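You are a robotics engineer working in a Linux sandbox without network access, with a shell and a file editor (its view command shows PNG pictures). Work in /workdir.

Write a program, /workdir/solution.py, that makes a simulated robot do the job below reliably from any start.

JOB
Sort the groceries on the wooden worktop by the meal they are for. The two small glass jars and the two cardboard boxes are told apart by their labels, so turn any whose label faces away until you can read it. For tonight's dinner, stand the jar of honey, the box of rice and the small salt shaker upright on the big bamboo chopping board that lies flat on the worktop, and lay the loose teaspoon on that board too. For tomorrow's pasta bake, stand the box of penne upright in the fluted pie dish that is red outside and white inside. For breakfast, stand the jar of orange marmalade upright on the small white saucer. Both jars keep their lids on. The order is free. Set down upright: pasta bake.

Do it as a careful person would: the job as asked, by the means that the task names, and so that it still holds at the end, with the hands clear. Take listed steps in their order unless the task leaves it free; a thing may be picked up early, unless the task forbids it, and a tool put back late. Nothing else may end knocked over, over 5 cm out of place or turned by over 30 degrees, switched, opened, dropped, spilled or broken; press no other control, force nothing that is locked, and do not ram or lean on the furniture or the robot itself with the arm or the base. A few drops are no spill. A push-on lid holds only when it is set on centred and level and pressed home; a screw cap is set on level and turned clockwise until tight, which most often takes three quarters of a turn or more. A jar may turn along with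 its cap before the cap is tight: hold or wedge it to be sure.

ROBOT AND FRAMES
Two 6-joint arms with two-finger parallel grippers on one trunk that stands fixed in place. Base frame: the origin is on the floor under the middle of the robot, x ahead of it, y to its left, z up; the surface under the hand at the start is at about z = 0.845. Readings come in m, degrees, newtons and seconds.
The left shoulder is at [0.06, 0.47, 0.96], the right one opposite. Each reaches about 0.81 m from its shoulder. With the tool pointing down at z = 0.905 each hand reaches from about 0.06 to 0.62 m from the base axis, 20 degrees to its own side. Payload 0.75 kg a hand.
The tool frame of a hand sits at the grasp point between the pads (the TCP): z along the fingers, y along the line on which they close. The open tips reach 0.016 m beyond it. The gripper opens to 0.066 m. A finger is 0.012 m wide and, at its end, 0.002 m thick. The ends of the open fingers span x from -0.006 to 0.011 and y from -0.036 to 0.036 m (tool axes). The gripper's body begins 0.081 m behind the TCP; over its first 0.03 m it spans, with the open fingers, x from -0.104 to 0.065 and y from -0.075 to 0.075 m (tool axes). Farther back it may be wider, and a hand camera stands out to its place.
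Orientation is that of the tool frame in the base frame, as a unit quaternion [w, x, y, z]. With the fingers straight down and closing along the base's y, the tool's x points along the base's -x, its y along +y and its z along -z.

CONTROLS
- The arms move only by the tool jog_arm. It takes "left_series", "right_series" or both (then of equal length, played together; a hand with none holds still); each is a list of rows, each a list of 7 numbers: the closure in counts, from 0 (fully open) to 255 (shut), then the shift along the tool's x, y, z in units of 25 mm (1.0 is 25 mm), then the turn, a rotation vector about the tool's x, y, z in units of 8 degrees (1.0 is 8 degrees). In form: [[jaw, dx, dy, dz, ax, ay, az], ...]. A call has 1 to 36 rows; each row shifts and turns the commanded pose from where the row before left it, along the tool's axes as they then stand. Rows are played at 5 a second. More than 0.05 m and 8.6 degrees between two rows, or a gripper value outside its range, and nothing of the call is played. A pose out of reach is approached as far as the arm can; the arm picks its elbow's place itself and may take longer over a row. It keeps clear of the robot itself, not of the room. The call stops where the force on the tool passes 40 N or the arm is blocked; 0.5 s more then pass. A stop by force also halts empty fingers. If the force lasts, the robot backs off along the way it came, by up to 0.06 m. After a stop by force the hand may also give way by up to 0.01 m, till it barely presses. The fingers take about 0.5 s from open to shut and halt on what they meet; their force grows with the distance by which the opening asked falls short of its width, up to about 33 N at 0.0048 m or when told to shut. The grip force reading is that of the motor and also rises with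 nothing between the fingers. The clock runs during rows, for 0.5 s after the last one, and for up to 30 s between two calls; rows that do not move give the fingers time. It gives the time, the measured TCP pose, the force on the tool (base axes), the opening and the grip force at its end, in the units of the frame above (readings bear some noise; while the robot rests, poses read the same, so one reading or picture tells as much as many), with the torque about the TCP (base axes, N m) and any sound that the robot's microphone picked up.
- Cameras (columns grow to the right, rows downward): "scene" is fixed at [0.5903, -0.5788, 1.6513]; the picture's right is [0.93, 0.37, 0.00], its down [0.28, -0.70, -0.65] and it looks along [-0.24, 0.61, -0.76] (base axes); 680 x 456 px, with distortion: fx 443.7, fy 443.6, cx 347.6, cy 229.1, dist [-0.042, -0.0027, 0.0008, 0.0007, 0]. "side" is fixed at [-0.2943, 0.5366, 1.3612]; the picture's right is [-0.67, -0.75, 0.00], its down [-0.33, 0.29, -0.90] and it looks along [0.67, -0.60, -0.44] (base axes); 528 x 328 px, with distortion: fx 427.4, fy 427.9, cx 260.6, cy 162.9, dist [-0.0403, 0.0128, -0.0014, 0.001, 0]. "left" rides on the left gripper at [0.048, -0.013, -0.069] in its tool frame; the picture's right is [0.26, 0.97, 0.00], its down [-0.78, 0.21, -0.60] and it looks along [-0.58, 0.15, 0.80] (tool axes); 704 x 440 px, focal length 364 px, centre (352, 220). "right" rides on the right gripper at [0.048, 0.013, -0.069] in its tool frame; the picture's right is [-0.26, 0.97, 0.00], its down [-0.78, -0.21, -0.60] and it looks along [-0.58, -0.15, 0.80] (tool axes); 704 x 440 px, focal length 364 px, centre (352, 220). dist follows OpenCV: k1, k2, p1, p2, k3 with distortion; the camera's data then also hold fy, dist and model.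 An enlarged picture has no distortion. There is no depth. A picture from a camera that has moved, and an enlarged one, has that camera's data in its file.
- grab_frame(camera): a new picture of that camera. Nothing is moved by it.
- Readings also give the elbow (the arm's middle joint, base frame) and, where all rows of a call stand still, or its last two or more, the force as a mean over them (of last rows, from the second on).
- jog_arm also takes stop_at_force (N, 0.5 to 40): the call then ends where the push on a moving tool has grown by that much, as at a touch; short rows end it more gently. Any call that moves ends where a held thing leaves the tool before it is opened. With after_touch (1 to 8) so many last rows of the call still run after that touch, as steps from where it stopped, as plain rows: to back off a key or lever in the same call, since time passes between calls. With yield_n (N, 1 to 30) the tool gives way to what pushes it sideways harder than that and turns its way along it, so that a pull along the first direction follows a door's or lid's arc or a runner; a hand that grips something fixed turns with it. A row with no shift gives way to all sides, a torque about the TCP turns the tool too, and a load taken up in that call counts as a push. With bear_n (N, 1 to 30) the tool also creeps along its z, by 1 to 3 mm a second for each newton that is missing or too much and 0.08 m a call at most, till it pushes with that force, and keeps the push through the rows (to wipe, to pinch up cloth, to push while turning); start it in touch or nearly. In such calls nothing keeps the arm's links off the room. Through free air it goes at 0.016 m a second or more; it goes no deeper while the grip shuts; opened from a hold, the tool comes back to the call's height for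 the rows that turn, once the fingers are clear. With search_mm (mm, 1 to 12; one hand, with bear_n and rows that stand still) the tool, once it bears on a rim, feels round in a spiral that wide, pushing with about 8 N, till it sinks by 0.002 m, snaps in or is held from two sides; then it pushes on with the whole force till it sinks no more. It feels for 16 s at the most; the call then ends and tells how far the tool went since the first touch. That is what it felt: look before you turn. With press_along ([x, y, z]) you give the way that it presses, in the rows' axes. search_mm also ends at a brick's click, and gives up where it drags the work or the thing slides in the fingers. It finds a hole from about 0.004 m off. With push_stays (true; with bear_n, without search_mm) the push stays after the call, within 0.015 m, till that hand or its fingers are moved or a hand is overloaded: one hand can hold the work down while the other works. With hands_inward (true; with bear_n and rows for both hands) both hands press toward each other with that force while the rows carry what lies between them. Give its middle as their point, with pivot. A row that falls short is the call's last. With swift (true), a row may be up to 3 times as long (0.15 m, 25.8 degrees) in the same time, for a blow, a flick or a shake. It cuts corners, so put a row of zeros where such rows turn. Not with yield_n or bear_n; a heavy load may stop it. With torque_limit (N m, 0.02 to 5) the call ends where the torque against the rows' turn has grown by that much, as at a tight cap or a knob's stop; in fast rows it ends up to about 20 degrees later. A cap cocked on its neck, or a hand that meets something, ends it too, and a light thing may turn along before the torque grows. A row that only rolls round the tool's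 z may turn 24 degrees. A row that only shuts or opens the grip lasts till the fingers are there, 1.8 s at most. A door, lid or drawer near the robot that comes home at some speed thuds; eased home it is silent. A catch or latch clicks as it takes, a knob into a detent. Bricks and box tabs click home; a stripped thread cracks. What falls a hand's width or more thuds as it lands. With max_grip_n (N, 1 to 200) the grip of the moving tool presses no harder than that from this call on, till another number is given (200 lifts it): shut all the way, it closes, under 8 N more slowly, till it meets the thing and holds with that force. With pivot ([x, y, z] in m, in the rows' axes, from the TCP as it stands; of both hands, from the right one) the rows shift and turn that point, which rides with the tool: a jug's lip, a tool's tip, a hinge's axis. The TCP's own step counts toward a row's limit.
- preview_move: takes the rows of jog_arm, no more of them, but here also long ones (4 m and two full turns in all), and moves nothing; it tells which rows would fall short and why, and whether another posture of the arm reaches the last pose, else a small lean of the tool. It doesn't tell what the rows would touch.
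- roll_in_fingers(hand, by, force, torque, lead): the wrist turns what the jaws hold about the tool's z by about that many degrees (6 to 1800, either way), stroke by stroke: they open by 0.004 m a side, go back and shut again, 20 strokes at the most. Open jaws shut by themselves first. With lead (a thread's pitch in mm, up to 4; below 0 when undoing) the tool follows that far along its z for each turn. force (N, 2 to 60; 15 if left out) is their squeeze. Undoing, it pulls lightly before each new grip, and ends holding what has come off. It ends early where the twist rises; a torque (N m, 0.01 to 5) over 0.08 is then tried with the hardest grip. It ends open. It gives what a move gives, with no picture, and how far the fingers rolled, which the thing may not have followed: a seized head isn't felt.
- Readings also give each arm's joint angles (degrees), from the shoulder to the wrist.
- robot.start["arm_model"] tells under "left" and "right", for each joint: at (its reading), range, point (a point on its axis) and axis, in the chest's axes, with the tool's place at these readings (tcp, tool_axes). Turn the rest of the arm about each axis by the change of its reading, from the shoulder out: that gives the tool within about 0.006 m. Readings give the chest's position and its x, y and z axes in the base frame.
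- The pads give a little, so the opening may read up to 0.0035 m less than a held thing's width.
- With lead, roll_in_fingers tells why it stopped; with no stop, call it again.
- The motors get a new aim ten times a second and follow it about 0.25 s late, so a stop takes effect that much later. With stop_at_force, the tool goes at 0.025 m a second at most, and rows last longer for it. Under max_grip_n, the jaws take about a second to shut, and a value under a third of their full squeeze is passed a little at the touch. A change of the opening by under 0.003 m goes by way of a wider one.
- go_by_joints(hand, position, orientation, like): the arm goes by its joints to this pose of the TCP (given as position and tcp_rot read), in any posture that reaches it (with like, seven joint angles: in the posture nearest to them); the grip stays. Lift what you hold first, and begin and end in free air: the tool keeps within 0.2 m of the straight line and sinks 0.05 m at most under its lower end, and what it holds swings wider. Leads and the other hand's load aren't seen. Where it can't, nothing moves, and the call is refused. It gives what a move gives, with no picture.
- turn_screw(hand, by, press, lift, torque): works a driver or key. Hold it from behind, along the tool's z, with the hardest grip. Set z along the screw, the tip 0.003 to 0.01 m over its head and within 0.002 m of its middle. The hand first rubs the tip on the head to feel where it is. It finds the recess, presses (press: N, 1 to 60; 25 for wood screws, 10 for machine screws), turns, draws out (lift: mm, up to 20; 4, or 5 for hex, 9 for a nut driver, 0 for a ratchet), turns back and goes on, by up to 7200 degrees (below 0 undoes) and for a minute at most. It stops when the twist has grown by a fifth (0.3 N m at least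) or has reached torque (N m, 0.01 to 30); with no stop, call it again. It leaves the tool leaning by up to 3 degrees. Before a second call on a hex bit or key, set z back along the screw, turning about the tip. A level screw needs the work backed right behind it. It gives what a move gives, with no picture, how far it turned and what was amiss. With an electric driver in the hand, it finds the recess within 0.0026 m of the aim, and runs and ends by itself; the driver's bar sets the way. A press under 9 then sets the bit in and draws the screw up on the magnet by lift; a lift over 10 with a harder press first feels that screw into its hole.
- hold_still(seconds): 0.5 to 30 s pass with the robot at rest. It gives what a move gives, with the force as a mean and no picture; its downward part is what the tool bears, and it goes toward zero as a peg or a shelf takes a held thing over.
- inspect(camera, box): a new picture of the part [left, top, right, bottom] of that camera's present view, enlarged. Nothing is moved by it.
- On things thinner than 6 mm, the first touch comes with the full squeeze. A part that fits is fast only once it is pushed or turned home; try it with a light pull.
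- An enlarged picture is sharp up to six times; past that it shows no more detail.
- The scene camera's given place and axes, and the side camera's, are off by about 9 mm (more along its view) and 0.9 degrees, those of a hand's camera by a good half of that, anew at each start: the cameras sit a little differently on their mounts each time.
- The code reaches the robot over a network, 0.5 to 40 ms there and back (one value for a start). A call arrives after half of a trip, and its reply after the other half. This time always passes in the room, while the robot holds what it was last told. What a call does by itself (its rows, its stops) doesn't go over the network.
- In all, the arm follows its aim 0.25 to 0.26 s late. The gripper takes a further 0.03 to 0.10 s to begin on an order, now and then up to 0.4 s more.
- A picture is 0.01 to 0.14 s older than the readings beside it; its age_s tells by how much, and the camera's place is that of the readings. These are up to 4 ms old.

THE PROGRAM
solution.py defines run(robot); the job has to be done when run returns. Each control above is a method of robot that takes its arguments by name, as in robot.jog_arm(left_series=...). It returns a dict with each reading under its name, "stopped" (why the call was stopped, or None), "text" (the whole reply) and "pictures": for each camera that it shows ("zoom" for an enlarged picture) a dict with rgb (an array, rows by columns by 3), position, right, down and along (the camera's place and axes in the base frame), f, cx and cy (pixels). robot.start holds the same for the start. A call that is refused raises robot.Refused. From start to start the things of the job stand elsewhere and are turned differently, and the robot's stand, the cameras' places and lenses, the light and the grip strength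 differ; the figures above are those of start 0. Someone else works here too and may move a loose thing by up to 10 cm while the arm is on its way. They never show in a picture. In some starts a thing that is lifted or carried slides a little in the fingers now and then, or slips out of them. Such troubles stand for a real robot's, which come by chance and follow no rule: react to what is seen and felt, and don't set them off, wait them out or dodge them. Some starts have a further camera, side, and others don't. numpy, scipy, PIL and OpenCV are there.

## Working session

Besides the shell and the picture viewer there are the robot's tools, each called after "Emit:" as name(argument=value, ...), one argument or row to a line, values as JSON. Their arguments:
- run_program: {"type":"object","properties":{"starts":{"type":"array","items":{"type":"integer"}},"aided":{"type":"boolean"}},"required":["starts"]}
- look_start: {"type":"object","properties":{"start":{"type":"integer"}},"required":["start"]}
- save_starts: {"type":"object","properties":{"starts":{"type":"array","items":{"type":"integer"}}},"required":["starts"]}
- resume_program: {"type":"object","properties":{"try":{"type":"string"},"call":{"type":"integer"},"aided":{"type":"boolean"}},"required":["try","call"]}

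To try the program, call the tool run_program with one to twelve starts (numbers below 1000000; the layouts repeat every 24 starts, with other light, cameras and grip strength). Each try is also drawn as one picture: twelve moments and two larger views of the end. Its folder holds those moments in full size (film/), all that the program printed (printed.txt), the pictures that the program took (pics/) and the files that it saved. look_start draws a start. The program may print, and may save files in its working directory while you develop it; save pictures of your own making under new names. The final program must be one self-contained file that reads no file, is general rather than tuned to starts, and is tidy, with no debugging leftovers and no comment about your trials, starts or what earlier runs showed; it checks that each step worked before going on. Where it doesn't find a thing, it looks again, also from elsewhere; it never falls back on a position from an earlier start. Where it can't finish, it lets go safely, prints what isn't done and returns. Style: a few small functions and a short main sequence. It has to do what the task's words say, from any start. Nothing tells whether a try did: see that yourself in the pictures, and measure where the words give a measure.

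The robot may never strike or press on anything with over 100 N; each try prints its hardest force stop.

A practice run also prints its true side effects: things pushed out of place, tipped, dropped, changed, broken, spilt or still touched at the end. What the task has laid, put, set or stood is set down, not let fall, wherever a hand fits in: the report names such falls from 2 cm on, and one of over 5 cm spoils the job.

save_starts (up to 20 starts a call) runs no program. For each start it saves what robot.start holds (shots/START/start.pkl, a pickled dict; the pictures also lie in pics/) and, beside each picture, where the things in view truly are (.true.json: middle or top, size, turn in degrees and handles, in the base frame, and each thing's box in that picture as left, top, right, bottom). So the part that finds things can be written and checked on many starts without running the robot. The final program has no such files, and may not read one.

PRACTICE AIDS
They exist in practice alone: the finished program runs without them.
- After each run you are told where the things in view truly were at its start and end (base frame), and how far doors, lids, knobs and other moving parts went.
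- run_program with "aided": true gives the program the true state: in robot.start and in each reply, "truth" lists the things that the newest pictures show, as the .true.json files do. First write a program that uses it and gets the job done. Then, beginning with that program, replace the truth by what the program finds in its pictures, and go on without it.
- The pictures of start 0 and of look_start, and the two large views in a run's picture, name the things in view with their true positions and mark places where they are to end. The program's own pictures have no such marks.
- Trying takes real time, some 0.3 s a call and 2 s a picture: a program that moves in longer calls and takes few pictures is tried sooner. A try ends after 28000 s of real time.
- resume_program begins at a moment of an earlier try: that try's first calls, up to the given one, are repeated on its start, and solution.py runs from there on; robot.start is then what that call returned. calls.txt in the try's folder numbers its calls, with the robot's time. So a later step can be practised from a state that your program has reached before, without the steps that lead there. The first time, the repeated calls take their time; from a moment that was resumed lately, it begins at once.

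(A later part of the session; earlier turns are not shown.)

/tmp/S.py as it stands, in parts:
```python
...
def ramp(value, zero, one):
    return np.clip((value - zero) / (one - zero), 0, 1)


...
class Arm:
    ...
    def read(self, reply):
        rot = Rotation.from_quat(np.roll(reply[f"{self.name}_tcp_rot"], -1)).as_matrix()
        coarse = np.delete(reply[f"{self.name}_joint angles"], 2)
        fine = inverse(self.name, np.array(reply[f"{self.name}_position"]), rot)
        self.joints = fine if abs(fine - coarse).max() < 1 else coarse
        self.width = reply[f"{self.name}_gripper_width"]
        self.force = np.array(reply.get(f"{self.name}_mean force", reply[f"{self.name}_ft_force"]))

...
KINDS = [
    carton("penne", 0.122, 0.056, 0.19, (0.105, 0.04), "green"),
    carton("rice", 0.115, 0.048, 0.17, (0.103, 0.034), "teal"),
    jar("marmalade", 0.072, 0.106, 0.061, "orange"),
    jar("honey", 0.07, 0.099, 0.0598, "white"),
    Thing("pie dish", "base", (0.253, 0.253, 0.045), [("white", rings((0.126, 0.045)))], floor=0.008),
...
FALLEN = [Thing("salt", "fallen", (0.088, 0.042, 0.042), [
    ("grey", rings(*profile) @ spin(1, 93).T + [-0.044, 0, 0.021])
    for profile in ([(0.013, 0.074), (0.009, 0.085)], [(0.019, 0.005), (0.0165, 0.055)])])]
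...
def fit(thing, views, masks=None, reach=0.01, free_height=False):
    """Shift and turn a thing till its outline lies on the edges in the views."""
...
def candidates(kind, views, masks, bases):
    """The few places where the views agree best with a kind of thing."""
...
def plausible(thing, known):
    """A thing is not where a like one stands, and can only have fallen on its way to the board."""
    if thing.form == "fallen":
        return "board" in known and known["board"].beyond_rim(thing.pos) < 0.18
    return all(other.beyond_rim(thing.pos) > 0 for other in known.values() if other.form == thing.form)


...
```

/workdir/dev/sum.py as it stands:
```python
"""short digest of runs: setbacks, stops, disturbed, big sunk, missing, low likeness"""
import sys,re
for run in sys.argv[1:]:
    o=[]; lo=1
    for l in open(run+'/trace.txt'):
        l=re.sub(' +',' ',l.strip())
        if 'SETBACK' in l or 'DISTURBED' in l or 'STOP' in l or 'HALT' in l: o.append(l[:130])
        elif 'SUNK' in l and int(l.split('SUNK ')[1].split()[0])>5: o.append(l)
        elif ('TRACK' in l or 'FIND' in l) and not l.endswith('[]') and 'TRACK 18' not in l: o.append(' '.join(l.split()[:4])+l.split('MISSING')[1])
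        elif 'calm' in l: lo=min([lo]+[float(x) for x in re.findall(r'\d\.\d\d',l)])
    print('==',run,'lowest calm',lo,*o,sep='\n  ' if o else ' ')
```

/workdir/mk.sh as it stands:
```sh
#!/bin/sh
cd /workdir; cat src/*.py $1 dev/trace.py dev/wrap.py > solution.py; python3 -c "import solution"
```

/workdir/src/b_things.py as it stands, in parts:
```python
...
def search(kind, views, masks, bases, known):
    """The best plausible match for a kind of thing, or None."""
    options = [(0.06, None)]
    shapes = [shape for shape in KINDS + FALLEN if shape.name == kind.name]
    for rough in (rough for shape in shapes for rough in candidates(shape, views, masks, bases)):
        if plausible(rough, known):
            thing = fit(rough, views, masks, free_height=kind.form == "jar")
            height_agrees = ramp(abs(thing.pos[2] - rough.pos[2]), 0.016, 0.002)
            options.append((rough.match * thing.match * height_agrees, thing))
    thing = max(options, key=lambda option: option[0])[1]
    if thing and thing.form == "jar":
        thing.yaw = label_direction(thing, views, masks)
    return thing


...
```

View /workdir/view/a.png

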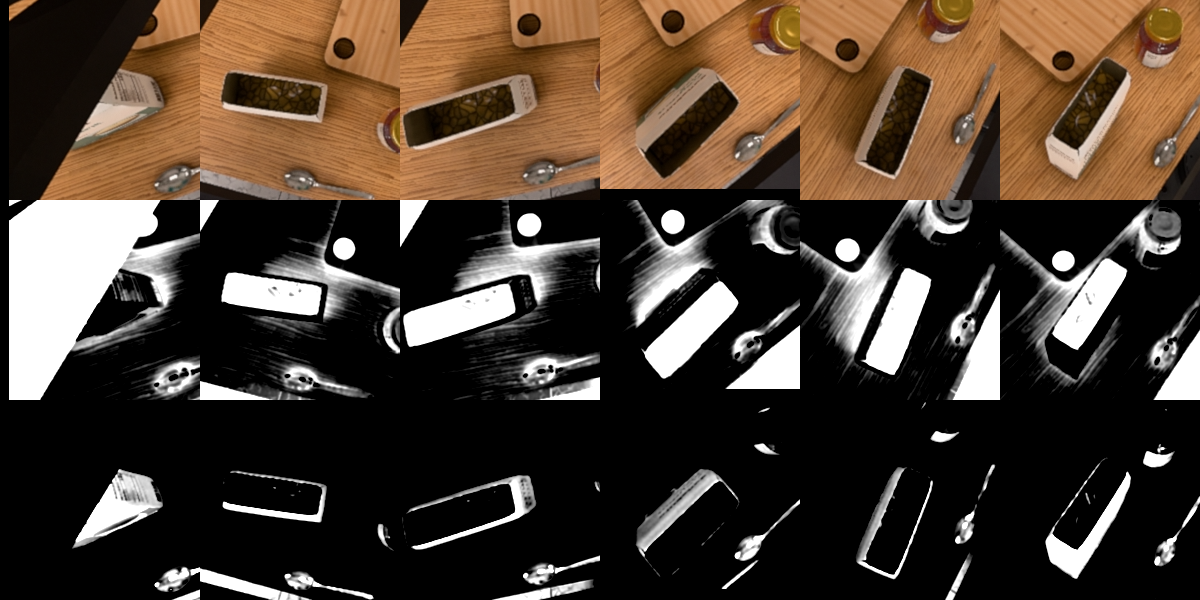

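```bash
cd /workdir && cat dev/ed.py dev/like2.py; grep -c DISTURBED runs/01[6-9]*/trace.txt runs/020*/trace.txt | grep -v ":0"; grep -h DISTURBED runs/01[6-9]*/trace.txt runs/020*/trace.txt | cut -c1-150
```

```text
A,B,C,D=('/workdir/src/%s.py'%n for n in ('a_core','b_things','c_plan','d_job'))
def sub(p,*pairs):
    s=open(p).read()
    for a,b in zip(pairs[::2],pairs[1::2]):
        assert s.count(a)==1,(s.count(a),a)
        s=s.replace(a,b)
    open(p,'w').write(s)
def cut(p,a,b,new):
    s=open(p).read(); i=s.index(a); k=s.index(b,i) if b else len(s); open(p,'w').write(s[:i]+new+s[k:])
from off import *
K={k.name:k for k in S.KINDS}; S.View.read_grain=lambda s:None
R={}
for run in sys.argv[1:]:
    log=load(run); rb=Replay.__new__(Replay); rb.start=log[0][2]; last={}
    for i,(n,k,r) in enumerate(log):
        if n!='grab_frame': continue
        (h,p),=r['pictures'].items()
        if 'check' not in r: last[h]=p; continue
        d=r['check']; held=[S.replace(K[n],pos=p_,yaw=y) for n,p_,y in d['held']]
        if np.linalg.norm(held[0].pos-held[1].pos)>.001: continue
        arm=S.Arm(rb,h); arm.eye,arm.errors,arm.width=d['eye'],d['errors'],d['width']; v=S.View(arm,pic(last[h]),d['q'])
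        R.setdefault(held[0].name,[]).append(round(float(S.likeness(v.rgb,pic(p)['rgb'],v.clear*S.silhouette(held[0],v))),2))
for k,v in R.items(): print(k,sorted(v)[:10])
runs/020_start33/trace.txt:1
runs/020_start37/trace.txt:3
[77 p24] DISTURBED penne 0.96 rice 0.96 marma 0.93 honey 0.49
[269 p65] DISTURBED penne 0.99 rice 0.39
[303 p75] DISTURBED penne 0.95 rice 0.38
[340 p86] DISTURBED penne 0.95 rice 0.33
```

```bash
cd /workdir && cp -r src bak/src_020 && python3 - <<'E'
import sys; sys.path.insert(0,'dev'); from ed import *
sub(B,'''    shapes = [shape for shape in KINDS + FALLEN if shape.name == kind.name]
    for rough in (rough for shape in shapes for rough in candidates(shape, views, masks, bases)):
        if plausible(rough, known):
            thing = fit(rough, views, masks, free_height=kind.form == "jar")
            height_agrees = ramp(abs(thing.pos[2] - rough.pos[2]), 0.016, 0.002)
            options.append((rough.match * thing.match * height_agrees, thing))
''','''    guesses = [guess for shape in KINDS + FALLEN if shape.name == kind.name
               for guess in candidates(shape, views, masks, bases) if plausible(guess, known)]
    for guess, reach in itertools.product(guesses, (0.01, 0.025) if kind.form == "box" else [0.01]):
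        thing = fit(guess, views, masks, reach, free_height=kind.form == "jar")
        height_agrees = ramp(abs(thing.pos[2] - guess.pos[2]), 0.016, 0.002)
        options.append((guess.match * thing.match * height_agrees, thing))
''')
E
./mk.sh; cat dev/t9.py; OMP_NUM_THREADS=1 python3 dev/cal.py 020_start37 019_start32 | cut -c1-170
```

```text
"""offline run of the planner over whole layouts; seeds >= 24 perturb the layout"""
from off import *
if os.environ.get('SP'): S.BOARD_SPOTS.update(eval(os.environ['SP']))
def layout(s):
    T=truth(s%24); W={k.name:S.replace(k,pos=np.r_[T[NAMES[k.name]]['centre'][:2],.845],yaw=T[NAMES[k.name]]['yaw']+90*(k.name=='board')-90*(k.form=='jar')) for k in S.KINDS}
    rng=np.random.default_rng(s)
    for n in (rng.choice(list(S.PLACES),2,replace=False) if s>=24 else []):
        for _ in range(100):
            t=S.replace(W[n],pos=W[n].pos+S.spin(2,rng.uniform(0,360))[:,0]*rng.uniform(.04,.1),yaw=rng.uniform(-180,180))
            H=t.placed(t.hull() if t.round else S.grid(.005,0,(-t.size[0]/2,t.size[0]/2+.004),(-t.size[1]/2,t.size[1]/2+.004)).reshape(-1,3))
            if H[:,0].min()>W['board'].pos[0]-.39 and all(o.beyond_rim(H).min()>(-.012 if n=='teaspoon' and o.round and o.floor else .004) for o in W.values() if o.name!=n): W[n]=t; break
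    return W
def play(s):
    W=layout(s); top=types.SimpleNamespace(things=W,unread={n for n in W if S.faces_away(W[n])}); o=[]; t0=time.time(); names=list(S.PLACES); costs={}; hold=[]
    def pl(t,*a,f=S.plan): r=f(t,*a); costs[id(r[2])]=r[0]; hold.append(r); return r
    keep,S.plan=S.plan,pl
    while names:
        h,st=S.next_move(W,names,top.unread)
        if h is None: o.append('NONE %s'%names); break
        n=h.thing.name; b=W[S.PLACES[n]]
        if len(o)>12: break
        if st[2]<.846 and np.linalg.norm(st[:3]-h.thing.pos)>.01: o.append('HALF %s %.0f %s'%(n[0],costs[id(st)],st[:2]))
        elif n in top.unread: top.unread.discard(n); o.append('T%s %.0f'%(n[0],costs[id(st)]))
        else: names.remove(n); o.append('%s %.0f %s%d'%(n[0],costs[id(st)],h.hand[0],h.lean)+(' >%d (%d,%d)'%(st[3],*(st[:2]-b.pos[:2])*1e2) if b.name=='board' else ''))
        W[n]=S.replace(W[n],pos=st[:3],yaw=W[n].yaw+st[3]-h.heading)
    S.plan=keep
    return '%d %s %s %.0fs'%(s,W['board'].pos[:2],' | '.join(o),time.time()-t0)
if __name__=='__main__':
    import multiprocessing as mp
    for r in mp.Pool(2).imap(play,map(int,sys.argv[1:])): print(r,flush=True)
020_start37 [ 4. -3.] pen 0.00(2) ric 0.00(1) mar 0.00(4) hon 0.00(3) pie 0.00(3) sau 0.00(2) sal 0.00(2) boa 0.00(2) tea 0.00(0) 9 
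019_start32 [-1. -1.] pen 0.00(2) ric 0.00(3) mar 0.00(3) hon 0.00(1) pie 0.00(2) sau 0.00(2) sal 0.00(1) boa 0.00(3) tea 0.00(2) 9 m
```

Emit:
run_program(
  starts=[47,48,49,50,51,52,53,61],
  aided=true,
)

```text
start 47: the program ran to its end; ended at 421 s after 322 calls; force stops 0; side effects: none; picture: runs/021_start47/film.png
truly, at the start (base frame, m): honey jar middle [0.376, 0.139, 0.893], turned 174.0 degrees; bamboo chopping board middle [0.64, 0.17, 0.854], turned -90.0 degrees; fragrant rice box middle [0.336, 0.316, 0.93], turned 97.0 degrees; salt shaker middle [0.43, 0.065, 0.889], turned -90.0 degrees; teaspoon middle [0.31, 0.13, 0.852], turned -90.0 degrees; pasta box middle [0.489, -0.118, 0.94], turned 77.0 degrees; pie dish middle [0.679, -0.098, 0.867], turned -86.0 degrees; orange marmalade jar middle [0.312, -0.189, 0.896], turned 178.0 degrees; saucer middle [0.35, -0.05, 0.855], turned -90.0 degrees; lid middle [0.376, 0.139, 0.937], turned 174.0 degrees; lid middle [0.312, -0.189, 0.944], turned 178.0 degrees
truly, at the end (base frame, m): honey jar middle [0.595, 0.228, 0.911], turned -79.0 degrees; bamboo chopping board middle [0.64, 0.17, 0.854], turned -90.0 degrees; fragrant rice box middle [0.702, 0.168, 0.948], turned 151.0 degrees; salt shaker middle [0.577, 0.103, 0.907], turned -75.0 degrees; teaspoon middle [0.498, 0.14, 0.87], turned -90.0 degrees; pasta box middle [0.677, -0.098, 0.947], turned 46.0 degrees; pie dish middle [0.679, -0.098, 0.867], turned -86.0 degrees; orange marmalade jar middle [0.349, -0.049, 0.903], turned 179.0 degrees; saucer middle [0.35, -0.05, 0.855], turned -90.0 degrees; spray bottle trigger middle [0.565, -0.508, 1.07], turned to -0.0 degrees (shut 0.0, open 20.0)
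truly, parts that move: spray bottle trigger turns from 0 (shut) to 20 (open) degrees: -0 at the start, -0 to -0 on the way, -0 at the end; kitchen scale tare button slides from 0 (shut) to 2 (open) mm: -0 at the start, -0 to -0 on the way, -0 at the end
All sorted.
real s 535 cpu 68

start 48: the program ran to its end; ended at 445 s after 335 calls; force stops 0; side effects: none; picture: runs/021_start48/film.png
truly, at the start (base frame, m): honey jar middle [0.346, 0.219, 0.893], turned -96.0 degrees; bamboo chopping board middle [0.59, 0.22, 0.854], turned -90.0 degrees; fragrant rice box middle [0.336, 0.334, 0.93], turned -77.0 degrees; salt shaker middle [0.341, 0.06, 0.889], turned -16.0 degrees; teaspoon middle [0.239, 0.139, 0.852], turned -67.0 degrees; pasta box middle [0.433, -0.104, 0.94], turned 92.0 degrees; pie dish middle [0.622, -0.107, 0.867], turned 179.0 degrees; orange marmalade jar middle [0.293, -0.242, 0.896], turned 141.0 degrees; saucer middle [0.272, -0.069, 0.855], turned -7.0 degrees; lid middle [0.346, 0.219, 0.937], turned -96.0 degrees; lid middle [0.293, -0.242, 0.944], turned 141.0 degrees; sponge middle [0.52, -0.32, 0.861]; egg middle [0.3, 0.61, 0.866], turned -90.0 degrees
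truly, at the end (base frame, m): honey jar middle [0.541, 0.275, 0.911], turned -82.0 degrees; bamboo chopping board middle [0.59, 0.22, 0.854], turned -90.0 degrees; fragrant rice box middle [0.649, 0.215, 0.948], turned -45.0 degrees; salt shaker middle [0.569, 0.153, 0.907], turned -1.0 degrees; teaspoon middle [0.468, 0.195, 0.87], turned 90.0 degrees; pasta box middle [0.622, -0.108, 0.947], turned 60.0 degrees; pie dish middle [0.622, -0.107, 0.867], turned 179.0 degrees; orange marmalade jar middle [0.27, -0.069, 0.903], turned -120.0 degrees; saucer middle [0.272, -0.069, 0.855], turned -7.0 degrees; spray bottle trigger middle [0.515, -0.458, 1.07], turned to -0.0 degrees (shut 0.0, open 20.0)
truly, parts that move: spray bottle trigger turns from 0 (shut) to 20 (open) degrees: -0 at the start, -0 to -0 on the way, -0 at the end; kitchen scale tare button slides from 0 (shut) to 2 (open) mm: -0 at the start, -0 to -0 on the way, -0 at the end; top drawer slides from 0 (shut) to 475 (open) mm: 0 at the start, 0 to 0 on the way, 0 at the end; left double base unit door turns from 0 (shut) to 108 (open) degrees: 0 at the start, 0 to 0 on the way, 0 at the end
All sorted.
real s 574 cpu 78

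start 49: the program ran to its end; ended at 438 s after 321 calls; force stops 0; side effects: none; picture: runs/021_start49/film.png
truly, at the start (base frame, m): honey jar middle [0.343, 0.193, 0.893], turned 170.0 degrees; bamboo chopping board middle [0.59, 0.22, 0.854], turned -90.0 degrees; fragrant rice box middle [0.389, 0.41, 0.93], turned -145.0 degrees; salt shaker middle [0.422, 0.065, 0.889], turned 4.0 degrees; teaspoon middle [0.258, 0.261, 0.852], turned 81.0 degrees; pasta box middle [0.42, -0.11, 0.94], turned -90.0 degrees; pie dish middle [0.636, -0.073, 0.867], turned -175.0 degrees; orange marmalade jar middle [0.256, -0.16, 0.896], turned -78.0 degrees; saucer middle [0.3, 0.0, 0.855], turned -90.0 degrees; lid middle [0.343, 0.193, 0.937], turned 170.0 degrees; lid middle [0.256, -0.16, 0.944], turned -78.0 degrees; sponge middle [0.52, -0.32, 0.861]
truly, at the end (base frame, m): honey jar middle [0.545, 0.278, 0.911], turned -46.0 degrees; bamboo chopping board middle [0.59, 0.22, 0.854], turned -90.0 degrees; fragrant rice box middle [0.653, 0.22, 0.948], turned 179.0 degrees; salt shaker middle [0.526, 0.157, 0.907], turned 19.0 degrees; teaspoon middle [0.45, 0.197, 0.87], turned 90.0 degrees; pasta box middle [0.637, -0.07, 0.947], turned -136.0 degrees; pie dish middle [0.636, -0.073, 0.867], turned -175.0 degrees; orange marmalade jar middle [0.3, 0.002, 0.903], turned -77.0 degrees; saucer middle [0.3, 0.0, 0.855], turned -90.0 degrees; spray bottle trigger middle [0.515, -0.458, 1.07], turned to -0.0 degrees (shut 0.0, open 20.0)
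truly, parts that move: spray bottle trigger turns from 0 (shut) to 20 (open) degrees: -0 at the start, -0 to -0 on the way, -0 at the end; top drawer slides from 0 (shut) to 475 (open) mm: 0 at the start, 0 to 0 on the way, 0 at the end; left double base unit door turns from 0 (shut) to 108 (open) degrees: 0 at the start, 0 to 0 on the way, 0 at the end
All sorted.
real s 562 cpu 77

start 50: the program ran to its end; ended at 425 s after 322 calls; force stops 0; side effects: none; picture: runs/021_start50/film.png
truly, at the start (base frame, m): honey jar middle [0.33, 0.2, 0.893], turned 15.0 degrees; bamboo chopping board middle [0.59, 0.22, 0.854], turned -90.0 degrees; fragrant rice box middle [0.323, 0.305, 0.93], turned 16.0 degrees; salt shaker middle [0.39, 0.0, 0.889], turned -100.0 degrees; teaspoon middle [0.246, 0.18, 0.852], turned -101.0 degrees; pasta box middle [0.426, -0.155, 0.94], turned 97.0 degrees; pie dish middle [0.61, -0.11, 0.867], turned -90.0 degrees; orange marmalade jar middle [0.268, -0.247, 0.896], turned -83.0 degrees; saucer middle [0.266, 0.015, 0.855], turned -4.0 degrees; lid middle [0.33, 0.2, 0.937], turned 15.0 degrees; lid middle [0.268, -0.247, 0.944], turned -83.0 degrees; sponge middle [0.52, -0.32, 0.861]; egg middle [0.3, 0.61, 0.866], turned -90.0 degrees; spray bottle trigger middle [0.515, -0.458, 1.07], turned to -0.0 degrees (shut 0.0, open 20.0)
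truly, at the end (base frame, m): honey jar middle [0.543, 0.279, 0.911], turned -35.0 degrees; bamboo chopping board middle [0.59, 0.22, 0.854], turned -90.0 degrees; fragrant rice box middle [0.656, 0.218, 0.948], turned 0.0 degrees; salt shaker middle [0.547, 0.174, 0.907], turned 20.0 degrees; teaspoon middle [0.47, 0.192, 0.87], turned -90.0 degrees; pasta box middle [0.608, -0.108, 0.947], turned 45.0 degrees; pie dish middle [0.61, -0.11, 0.867], turned -90.0 degrees; orange marmalade jar middle [0.267, 0.014, 0.903], turned -83.0 degrees; saucer middle [0.266, 0.015, 0.855], turned -4.0 degrees; spray bottle trigger middle [0.515, -0.458, 1.07], turned to -0.0 degrees (shut 0.0, open 20.0)
truly, parts that move: spray bottle trigger turns from 0 (shut) to 20 (open) degrees: -0 at the start, -0 to -0 on the way, -0 at the end; top drawer slides from 0 (shut) to 475 (open) mm: 0 at the start, 0 to 0 on the way, 0 at the end; left double base unit door turns from 0 (shut) to 108 (open) degrees: 0 at the start, 0 to 0 on the way, 0 at the end
All sorted.
real s 553 cpu 72

start 51: the program ran to its end; ended at 438 s after 328 calls; force stops 0; side effects: none; picture: runs/021_start51/film.png
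truly, at the start (base frame, m): honey jar middle [0.36, 0.2, 0.893], turned -90.0 degrees; bamboo chopping board middle [0.59, 0.22, 0.854], turned -90.0 degrees; fragrant rice box middle [0.309, 0.375, 0.93], turned 48.0 degrees; salt shaker middle [0.356, 0.125, 0.889], turned 66.0 degrees; teaspoon middle [0.236, 0.174, 0.852], turned 87.0 degrees; pasta box middle [0.432, -0.017, 0.94], turned -106.0 degrees; pie dish middle [0.64, -0.11, 0.867], turned -180.0 degrees; orange marmalade jar middle [0.266, -0.167, 0.896], turned -16.0 degrees; saucer middle [0.3, 0.0, 0.855], turned -90.0 degrees; lid middle [0.266, -0.167, 0.944], turned -16.0 degrees; lid middle [0.36, 0.2, 0.937], turned -90.0 degrees; sponge middle [0.52, -0.32, 0.861]
truly, at the end (base frame, m): honey jar middle [0.547, 0.277, 0.911], turned -60.0 degrees; bamboo chopping board middle [0.59, 0.22, 0.854], turned -90.0 degrees; fragrant rice box middle [0.651, 0.217, 0.948], turned 1.0 degrees; salt shaker middle [0.526, 0.153, 0.907], turned 82.0 degrees; teaspoon middle [0.448, 0.189, 0.87], turned 91.0 degrees; pasta box middle [0.642, -0.112, 0.947], turned -120.0 degrees; pie dish middle [0.64, -0.11, 0.867], turned -180.0 degrees; orange marmalade jar middle [0.303, 0.002, 0.903], turned -100.0 degrees; saucer middle [0.3, 0.0, 0.855], turned -90.0 degrees; spray bottle trigger middle [0.515, -0.458, 1.07], turned to -0.0 degrees (shut 0.0, open 20.0)
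truly, parts that move: spray bottle trigger turns from 0 (shut) to 20 (open) degrees: -0 at the start, -0 to -0 on the way, -0 at the end; kitchen scale tare button slides from 0 (shut) to 2 (open) mm: -0 at the start, -0 to -0 on the way, -0 at the end; top drawer slides from 0 (shut) to 475 (open) mm: 0 at the start, 0 to 0 on the way, 0 at the end; left double base unit door turns from 0 (shut) to 108 (open) degrees: 0 at the start, 0 to 0 on the way, 0 at the end
All sorted.
real s 563 cpu 79

start 52: the program ran to its end; ended at 617 s after 456 calls; force stops 0; side effects: none; picture: runs/021_start52/film.png
truly, at the start (base frame, m): honey jar middle [0.357, 0.111, 0.893], turned 0.0 degrees; bamboo chopping board middle [0.59, 0.17, 0.854], turned -90.0 degrees; fragrant rice box middle [0.312, 0.311, 0.93], turned 59.0 degrees; salt shaker middle [0.447, -0.033, 0.889], turned -180.0 degrees; teaspoon middle [0.253, 0.115, 0.852], turned 101.0 degrees; pasta box middle [0.42, -0.16, 0.94], turned -90.0 degrees; pie dish middle [0.61, -0.16, 0.867], turned -90.0 degrees; orange marmalade jar middle [0.285, -0.281, 0.896], turned 8.0 degrees; saucer middle [0.3, -0.05, 0.855], turned -90.0 degrees; lid middle [0.357, 0.111, 0.937], turned 0.0 degrees; lid middle [0.285, -0.281, 0.944], turned 8.0 degrees; egg middle [0.3, 0.56, 0.866], turned -90.0 degrees
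truly, at the end (base frame, m): honey jar middle [0.545, 0.229, 0.911], turned -79.0 degrees; bamboo chopping board middle [0.59, 0.17, 0.854], turned -90.0 degrees; fragrant rice box middle [0.652, 0.17, 0.948], turned -16.0 degrees; salt shaker middle [0.528, 0.105, 0.907], turned -165.0 degrees; teaspoon middle [0.448, 0.146, 0.87], turned 89.0 degrees; pasta box middle [0.61, -0.157, 0.947], turned -136.0 degrees; pie dish middle [0.61, -0.16, 0.867], turned -90.0 degrees; orange marmalade jar middle [0.299, -0.047, 0.903], turned -118.0 degrees; saucer middle [0.3, -0.05, 0.855], turned -90.0 degrees; spray bottle trigger middle [0.516, -0.507, 1.07], turned to -0.0 degrees (shut 0.0, open 20.0)
truly, parts that move: spray bottle trigger turns from 0 (shut) to 20 (open) degrees: -0 at the start, -0 to -0 on the way, -0 at the end; kitchen scale tare button slides from 0 (shut) to 2 (open) mm: -0 at the start, -0 to -0 on the way, -0 at the end; top drawer slides from 0 (shut) to 475 (open) mm: 0 at the start, 0 to 0 on the way, 0 at the end; left double base unit door turns from 0 (shut) to 108 (open) degrees: 0 at the start, 0 to 0 on the way, 0 at the end
marmalade: it slipped out of the fingers
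salt: it slipped out of the fingers
All sorted.
real s 781 cpu 107

start 53: the program ran to its end; ended at 430 s after 328 calls; force stops 0; side effects: none; picture: runs/021_start53/film.png
truly, at the start (base frame, m): honey jar middle [0.312, 0.236, 0.893], turned 2.0 degrees; bamboo chopping board middle [0.59, 0.17, 0.854], turned -90.0 degrees; fragrant rice box middle [0.307, 0.375, 0.93], turned 109.0 degrees; salt shaker middle [0.351, 0.067, 0.889], turned 180.0 degrees; teaspoon middle [0.295, 0.11, 0.852], turned -90.0 degrees; pasta box middle [0.419, -0.058, 0.94], turned 87.0 degrees; pie dish middle [0.609, -0.099, 0.867], turned 4.0 degrees; orange marmalade jar middle [0.276, -0.208, 0.896], turned -158.0 degrees; saucer middle [0.3, -0.05, 0.855], turned -90.0 degrees; lid middle [0.276, -0.208, 0.944], turned -159.0 degrees; lid middle [0.312, 0.236, 0.937], turned 2.0 degrees; sponge middle [0.52, -0.37, 0.861]
truly, at the end (base frame, m): honey jar middle [0.544, 0.228, 0.911], turned -50.0 degrees; bamboo chopping board middle [0.59, 0.17, 0.854], turned -90.0 degrees; fragrant rice box middle [0.652, 0.17, 0.948], turned 136.0 degrees; salt shaker middle [0.467, 0.204, 0.907], turned 179.0 degrees; teaspoon middle [0.51, 0.123, 0.87], turned 1.0 degrees; pasta box middle [0.611, -0.101, 0.947], turned 45.0 degrees; pie dish middle [0.609, -0.099, 0.867], turned 4.0 degrees; orange marmalade jar middle [0.3, -0.05, 0.903], turned -157.0 degrees; saucer middle [0.3, -0.05, 0.855], turned -90.0 degrees; spray bottle trigger middle [0.516, -0.507, 1.07], turned to -0.0 degrees (shut 0.0, open 20.0)
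truly, parts that move: spray bottle trigger turns from 0 (shut) to 20 (open) degrees: -0 at the start, -0 to -0 on the way, -0 at the end
All sorted.
real s 578 cpu 76

start 61: the program ran to its end; ended at 376 s after 280 calls; force stops 0; side effects: none; picture: runs/021_start61/film.png
truly, at the start (base frame, m): honey jar middle [0.349, 0.192, 0.893], turned -83.0 degrees; bamboo chopping board middle [0.59, 0.22, 0.854], turned -90.0 degrees; fragrant rice box middle [0.339, 0.371, 0.93], turned -82.0 degrees; salt shaker middle [0.422, 0.041, 0.889], turned 156.0 degrees; teaspoon middle [0.235, 0.27, 0.852], turned 91.0 degrees; pasta box middle [0.42, -0.11, 0.94], turned -90.0 degrees; pie dish middle [0.61, -0.11, 0.867], turned -90.0 degrees; orange marmalade jar middle [0.296, -0.212, 0.896], turned -121.0 degrees; saucer middle [0.275, 0.001, 0.855], turned 84.0 degrees; lid middle [0.349, 0.192, 0.937], turned -83.0 degrees; lid middle [0.296, -0.212, 0.944], turned -121.0 degrees; sponge middle [0.52, -0.32, 0.861]; egg middle [0.3, 0.61, 0.866], turned -90.0 degrees
truly, at the end (base frame, m): honey jar middle [0.543, 0.277, 0.911], turned -82.0 degrees; bamboo chopping board middle [0.59, 0.22, 0.854], turned -90.0 degrees; fragrant rice box middle [0.649, 0.22, 0.948], turned -44.0 degrees; salt shaker middle [0.527, 0.156, 0.907], turned 171.0 degrees; teaspoon middle [0.45, 0.194, 0.87], turned 90.0 degrees; pasta box middle [0.61, -0.107, 0.947], turned -135.0 degrees; pie dish middle [0.61, -0.11, 0.867], turned -90.0 degrees; orange marmalade jar middle [0.274, 0.001, 0.903], turned -105.0 degrees; saucer middle [0.275, 0.001, 0.855], turned 83.0 degrees; spray bottle trigger middle [0.516, -0.457, 1.07], turned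 to -0.0 degrees (shut 0.0, open 20.0)
truly, parts that move: spray bottle trigger turns from 0 (shut) to 20 (open) degrees: -0 at the start, -0 to -0 on the way, -0 at the end; kitchen scale tare button slides from 0 (shut) to 2 (open) mm: -0 at the start, -0 to -0 on the way, -0 at the end; top drawer slides from 0 (shut) to 475 (open) mm: 0 at the start, 0 to 0 on the way, 0 at the end; left double base unit door turns from 0 (shut) to 108 (open) degrees: 0 at the start, 0 to 0 on the way, 0 at the end
All sorted.
real s 496 cpu 69
```

```bash
cd /workdir && cp -r src bak/src_021 && python3 dev/sum.py runs/021_* | cut -c1-160
```

```text
== runs/021_start47 lowest calm 0.83
== runs/021_start48 lowest calm 0.88
== runs/021_start49 lowest calm 0.77
== runs/021_start50 lowest calm 0.84
== runs/021_start51 lowest calm 0.81
==
  runs/021_start52
  lowest calm
  0.67
  [142 p37] SUNK 18 [0, [0.845, 0.948]] 0.863
  [143 p37] STOP jog_arm stopped in row 1 (right hand): the held thing left the tool; the commanded pose is now the measured one
  [143 p37] follow 20 HALT at [ 0.293 -0.287 0.987] off [ 7.4 4.1 -9.9] dq [ -0.3 1.4 0.5 0.1 -2.9 -120.2] F [2. 1. 7.] w 0.1
  [143 p37] SETBACK it slipped out of the fingers
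  [152 p39] TRACK 2 ['marmalade']
  [170 p45] TRACK 6 ['marmalade']
  [387 p92] SETBACK it slipped out of the fingers
  [388 p92] STOP jog_arm stopped in row 3 (left hand): the held thing left the tool; the commanded pose is now the measured one
  [388 p92] follow 2 HALT at [ 0.447 -0.031 0.954] off [ 0.4 -0.7 1.1] dq [ 0.1 0.1 -0.3 -0.2 0.1 0.2] F [ 7. -12. 4.] w 0.3
  [396 p94] TRACK 2 ['salt']
  [414 p100] TRACK 6 ['salt']
== runs/021_start53 lowest calm 0.87
== runs/021_start61 lowest calm 0.72
```

View /workdir/runs/021_start52/film.png

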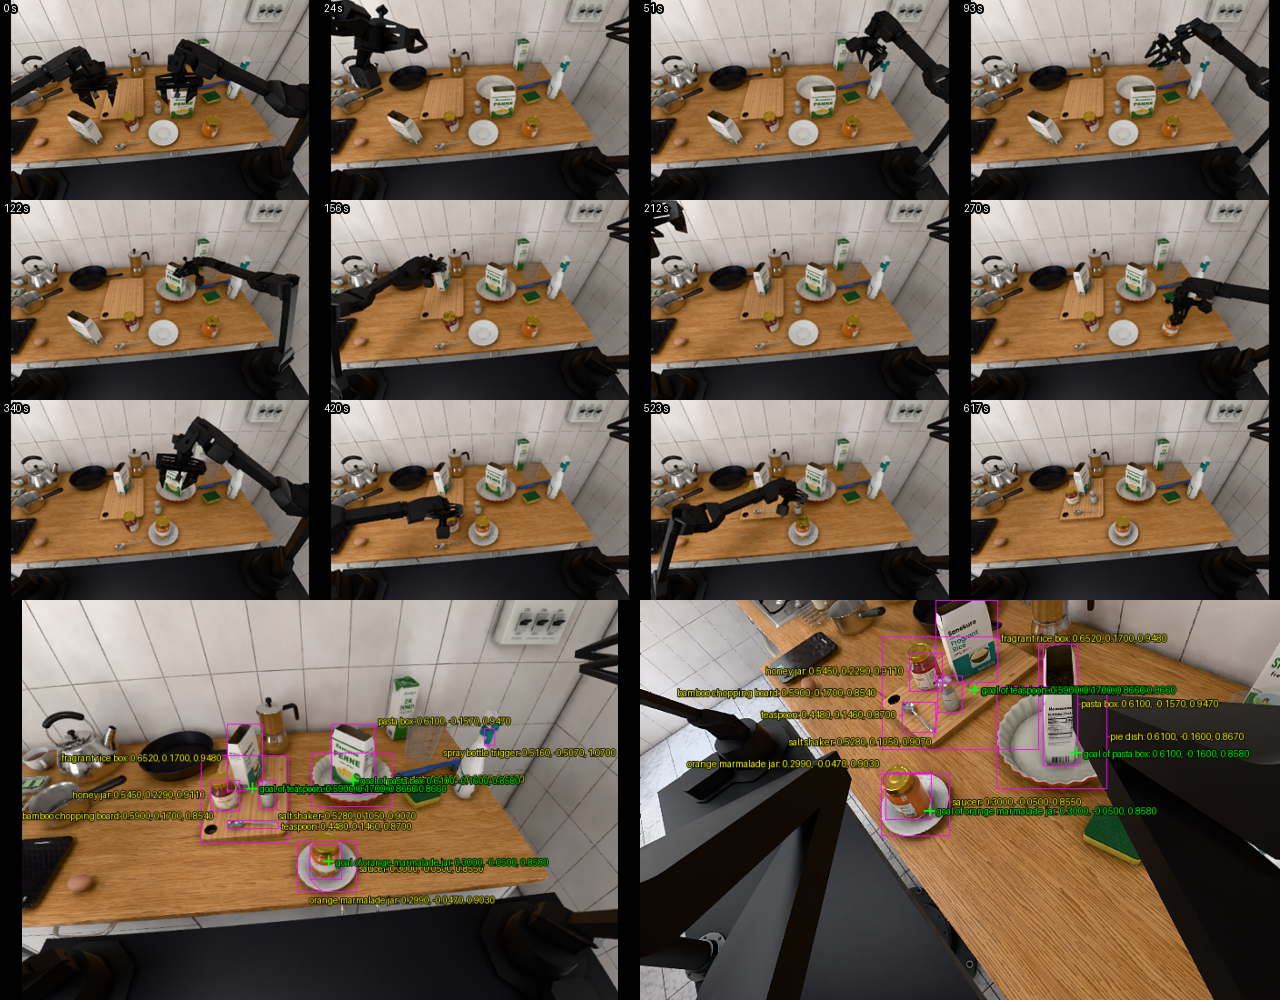

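```bash
cd /workdir && cat src/*.py > /tmp/final.py && awk 'length>100{print FNR": "length": "$0}' /tmp/final.py; python3 - <<'E'
import ast,re
s=open('/tmp/final.py').read(); t=ast.parse(s)
for n in ast.walk(t):
    if isinstance(n,(ast.FunctionDef,ast.ClassDef)):
        if len(re.findall(r'\b'+n.name+r'\b',s))<2: print('UNUSED',n.name)
print([n.name for n in ast.walk(t) if isinstance(n,(ast.FunctionDef,ast.ClassDef)) and not ast.get_docstring(n)])
for n in t.body:
    if isinstance(n,ast.Assign):
        for m in ast.walk(n.targets[0]):
            if isinstance(m,ast.Name) and len(re.findall(r'\b'+m.id+r'\b',s))<2: print('UNUSED',m.id)
print(sorted(((n.end_lineno-n.lineno+1,n.name) for n in ast.walk(t) if isinstance(n,ast.FunctionDef)),reverse=True)[:8])
E
python3 -m pyflakes /tmp/final.py 2>&1 | head -3
```

```text
196: 101:         grey, wood = (cv2.warpPerspective(a, np.linalg.inv(warp), (1300, 800)) for a in (grey, wood))
502: 102:     Thing("pie dish", "base", (0.253, 0.253, 0.045), [("white", rings((0.126, 0.045)))], floor=0.008),
508: 101:           [("bamboo", slab(0.35, 0.238, BOARD_HEIGHT)), ("bright", slab(0.36, 0.238, BOARD_HEIGHT))],
510: 101:     Thing("teaspoon", "spoon", (0.14, 0.029, 0.014), [("grey", SPOON_BOWL), ("grey", SPOON_HANDLE)]),
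573: 103:         changes = np.array(list(itertools.product(steps, steps, steps if free_height else [0], turns)))
578: 101:         thing = replace(thing, pos=thing.pos + best[:3], yaw=thing.yaw + best[3], match=scores.max())
638: 103:     return all(other.beyond_rim(thing.pos) > 0 for other in known.values() if other.form == thing.form)
671: 102:         thing = kept.get(kind.name) or search(kind, views, masked(views, found.values()), bases, kept)
884: 103:             cost += crowding(min(clearance(hold.hand, joints[1:], obstacles, hold.grip.width[1]).min(),
885: 103:                                  hold.room(stations - (lift - 0.018) * RISE, obstacles).min()) + 0.004)
902: 101:             options += [(takes[i] + cost, hold, goal) for cost, goal in endings(hold, goals, things)]
916: 101:     beside = around(stations[0, :3], [other for other in things.values() if other is not hold.thing])
UNUSED run
['wrap', 'bearing', 'shoulder', 'reachable', 'ramp', 'grid', 'sample', 'posture', 'slab', 'Thing', 'carton', 'jar', 'silhouette', 'label_direction', 'Grip', 'grip_for', 'spread_out', 'toward_robot', 'withdraw', 'holding', 'grasp', 'is_done', 'undone', 'run', '__init__', 'place', 'project', 'shade', 'beside_fingers', 'moved', 'misfit', '__init__', 'read', 'pose', 'sag', 'finish', 'move', 'grip', 'picture', 'round', 'placed', 'hull', 'distance', 'block', 'grip', 'start', 'turned', 'pose', 'joints', '__init__', 'calibrate', 'look', 'rename', 'others']
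[(26, 'eye_from_fingers'), (24, 'register'), (23, 'transfer'), (22, 'read_closely'), (21, 'route'), (21, 'candidates'), (19, 'plan'), (19, 'line_up')]
python3.13: No module named pyflakes
```

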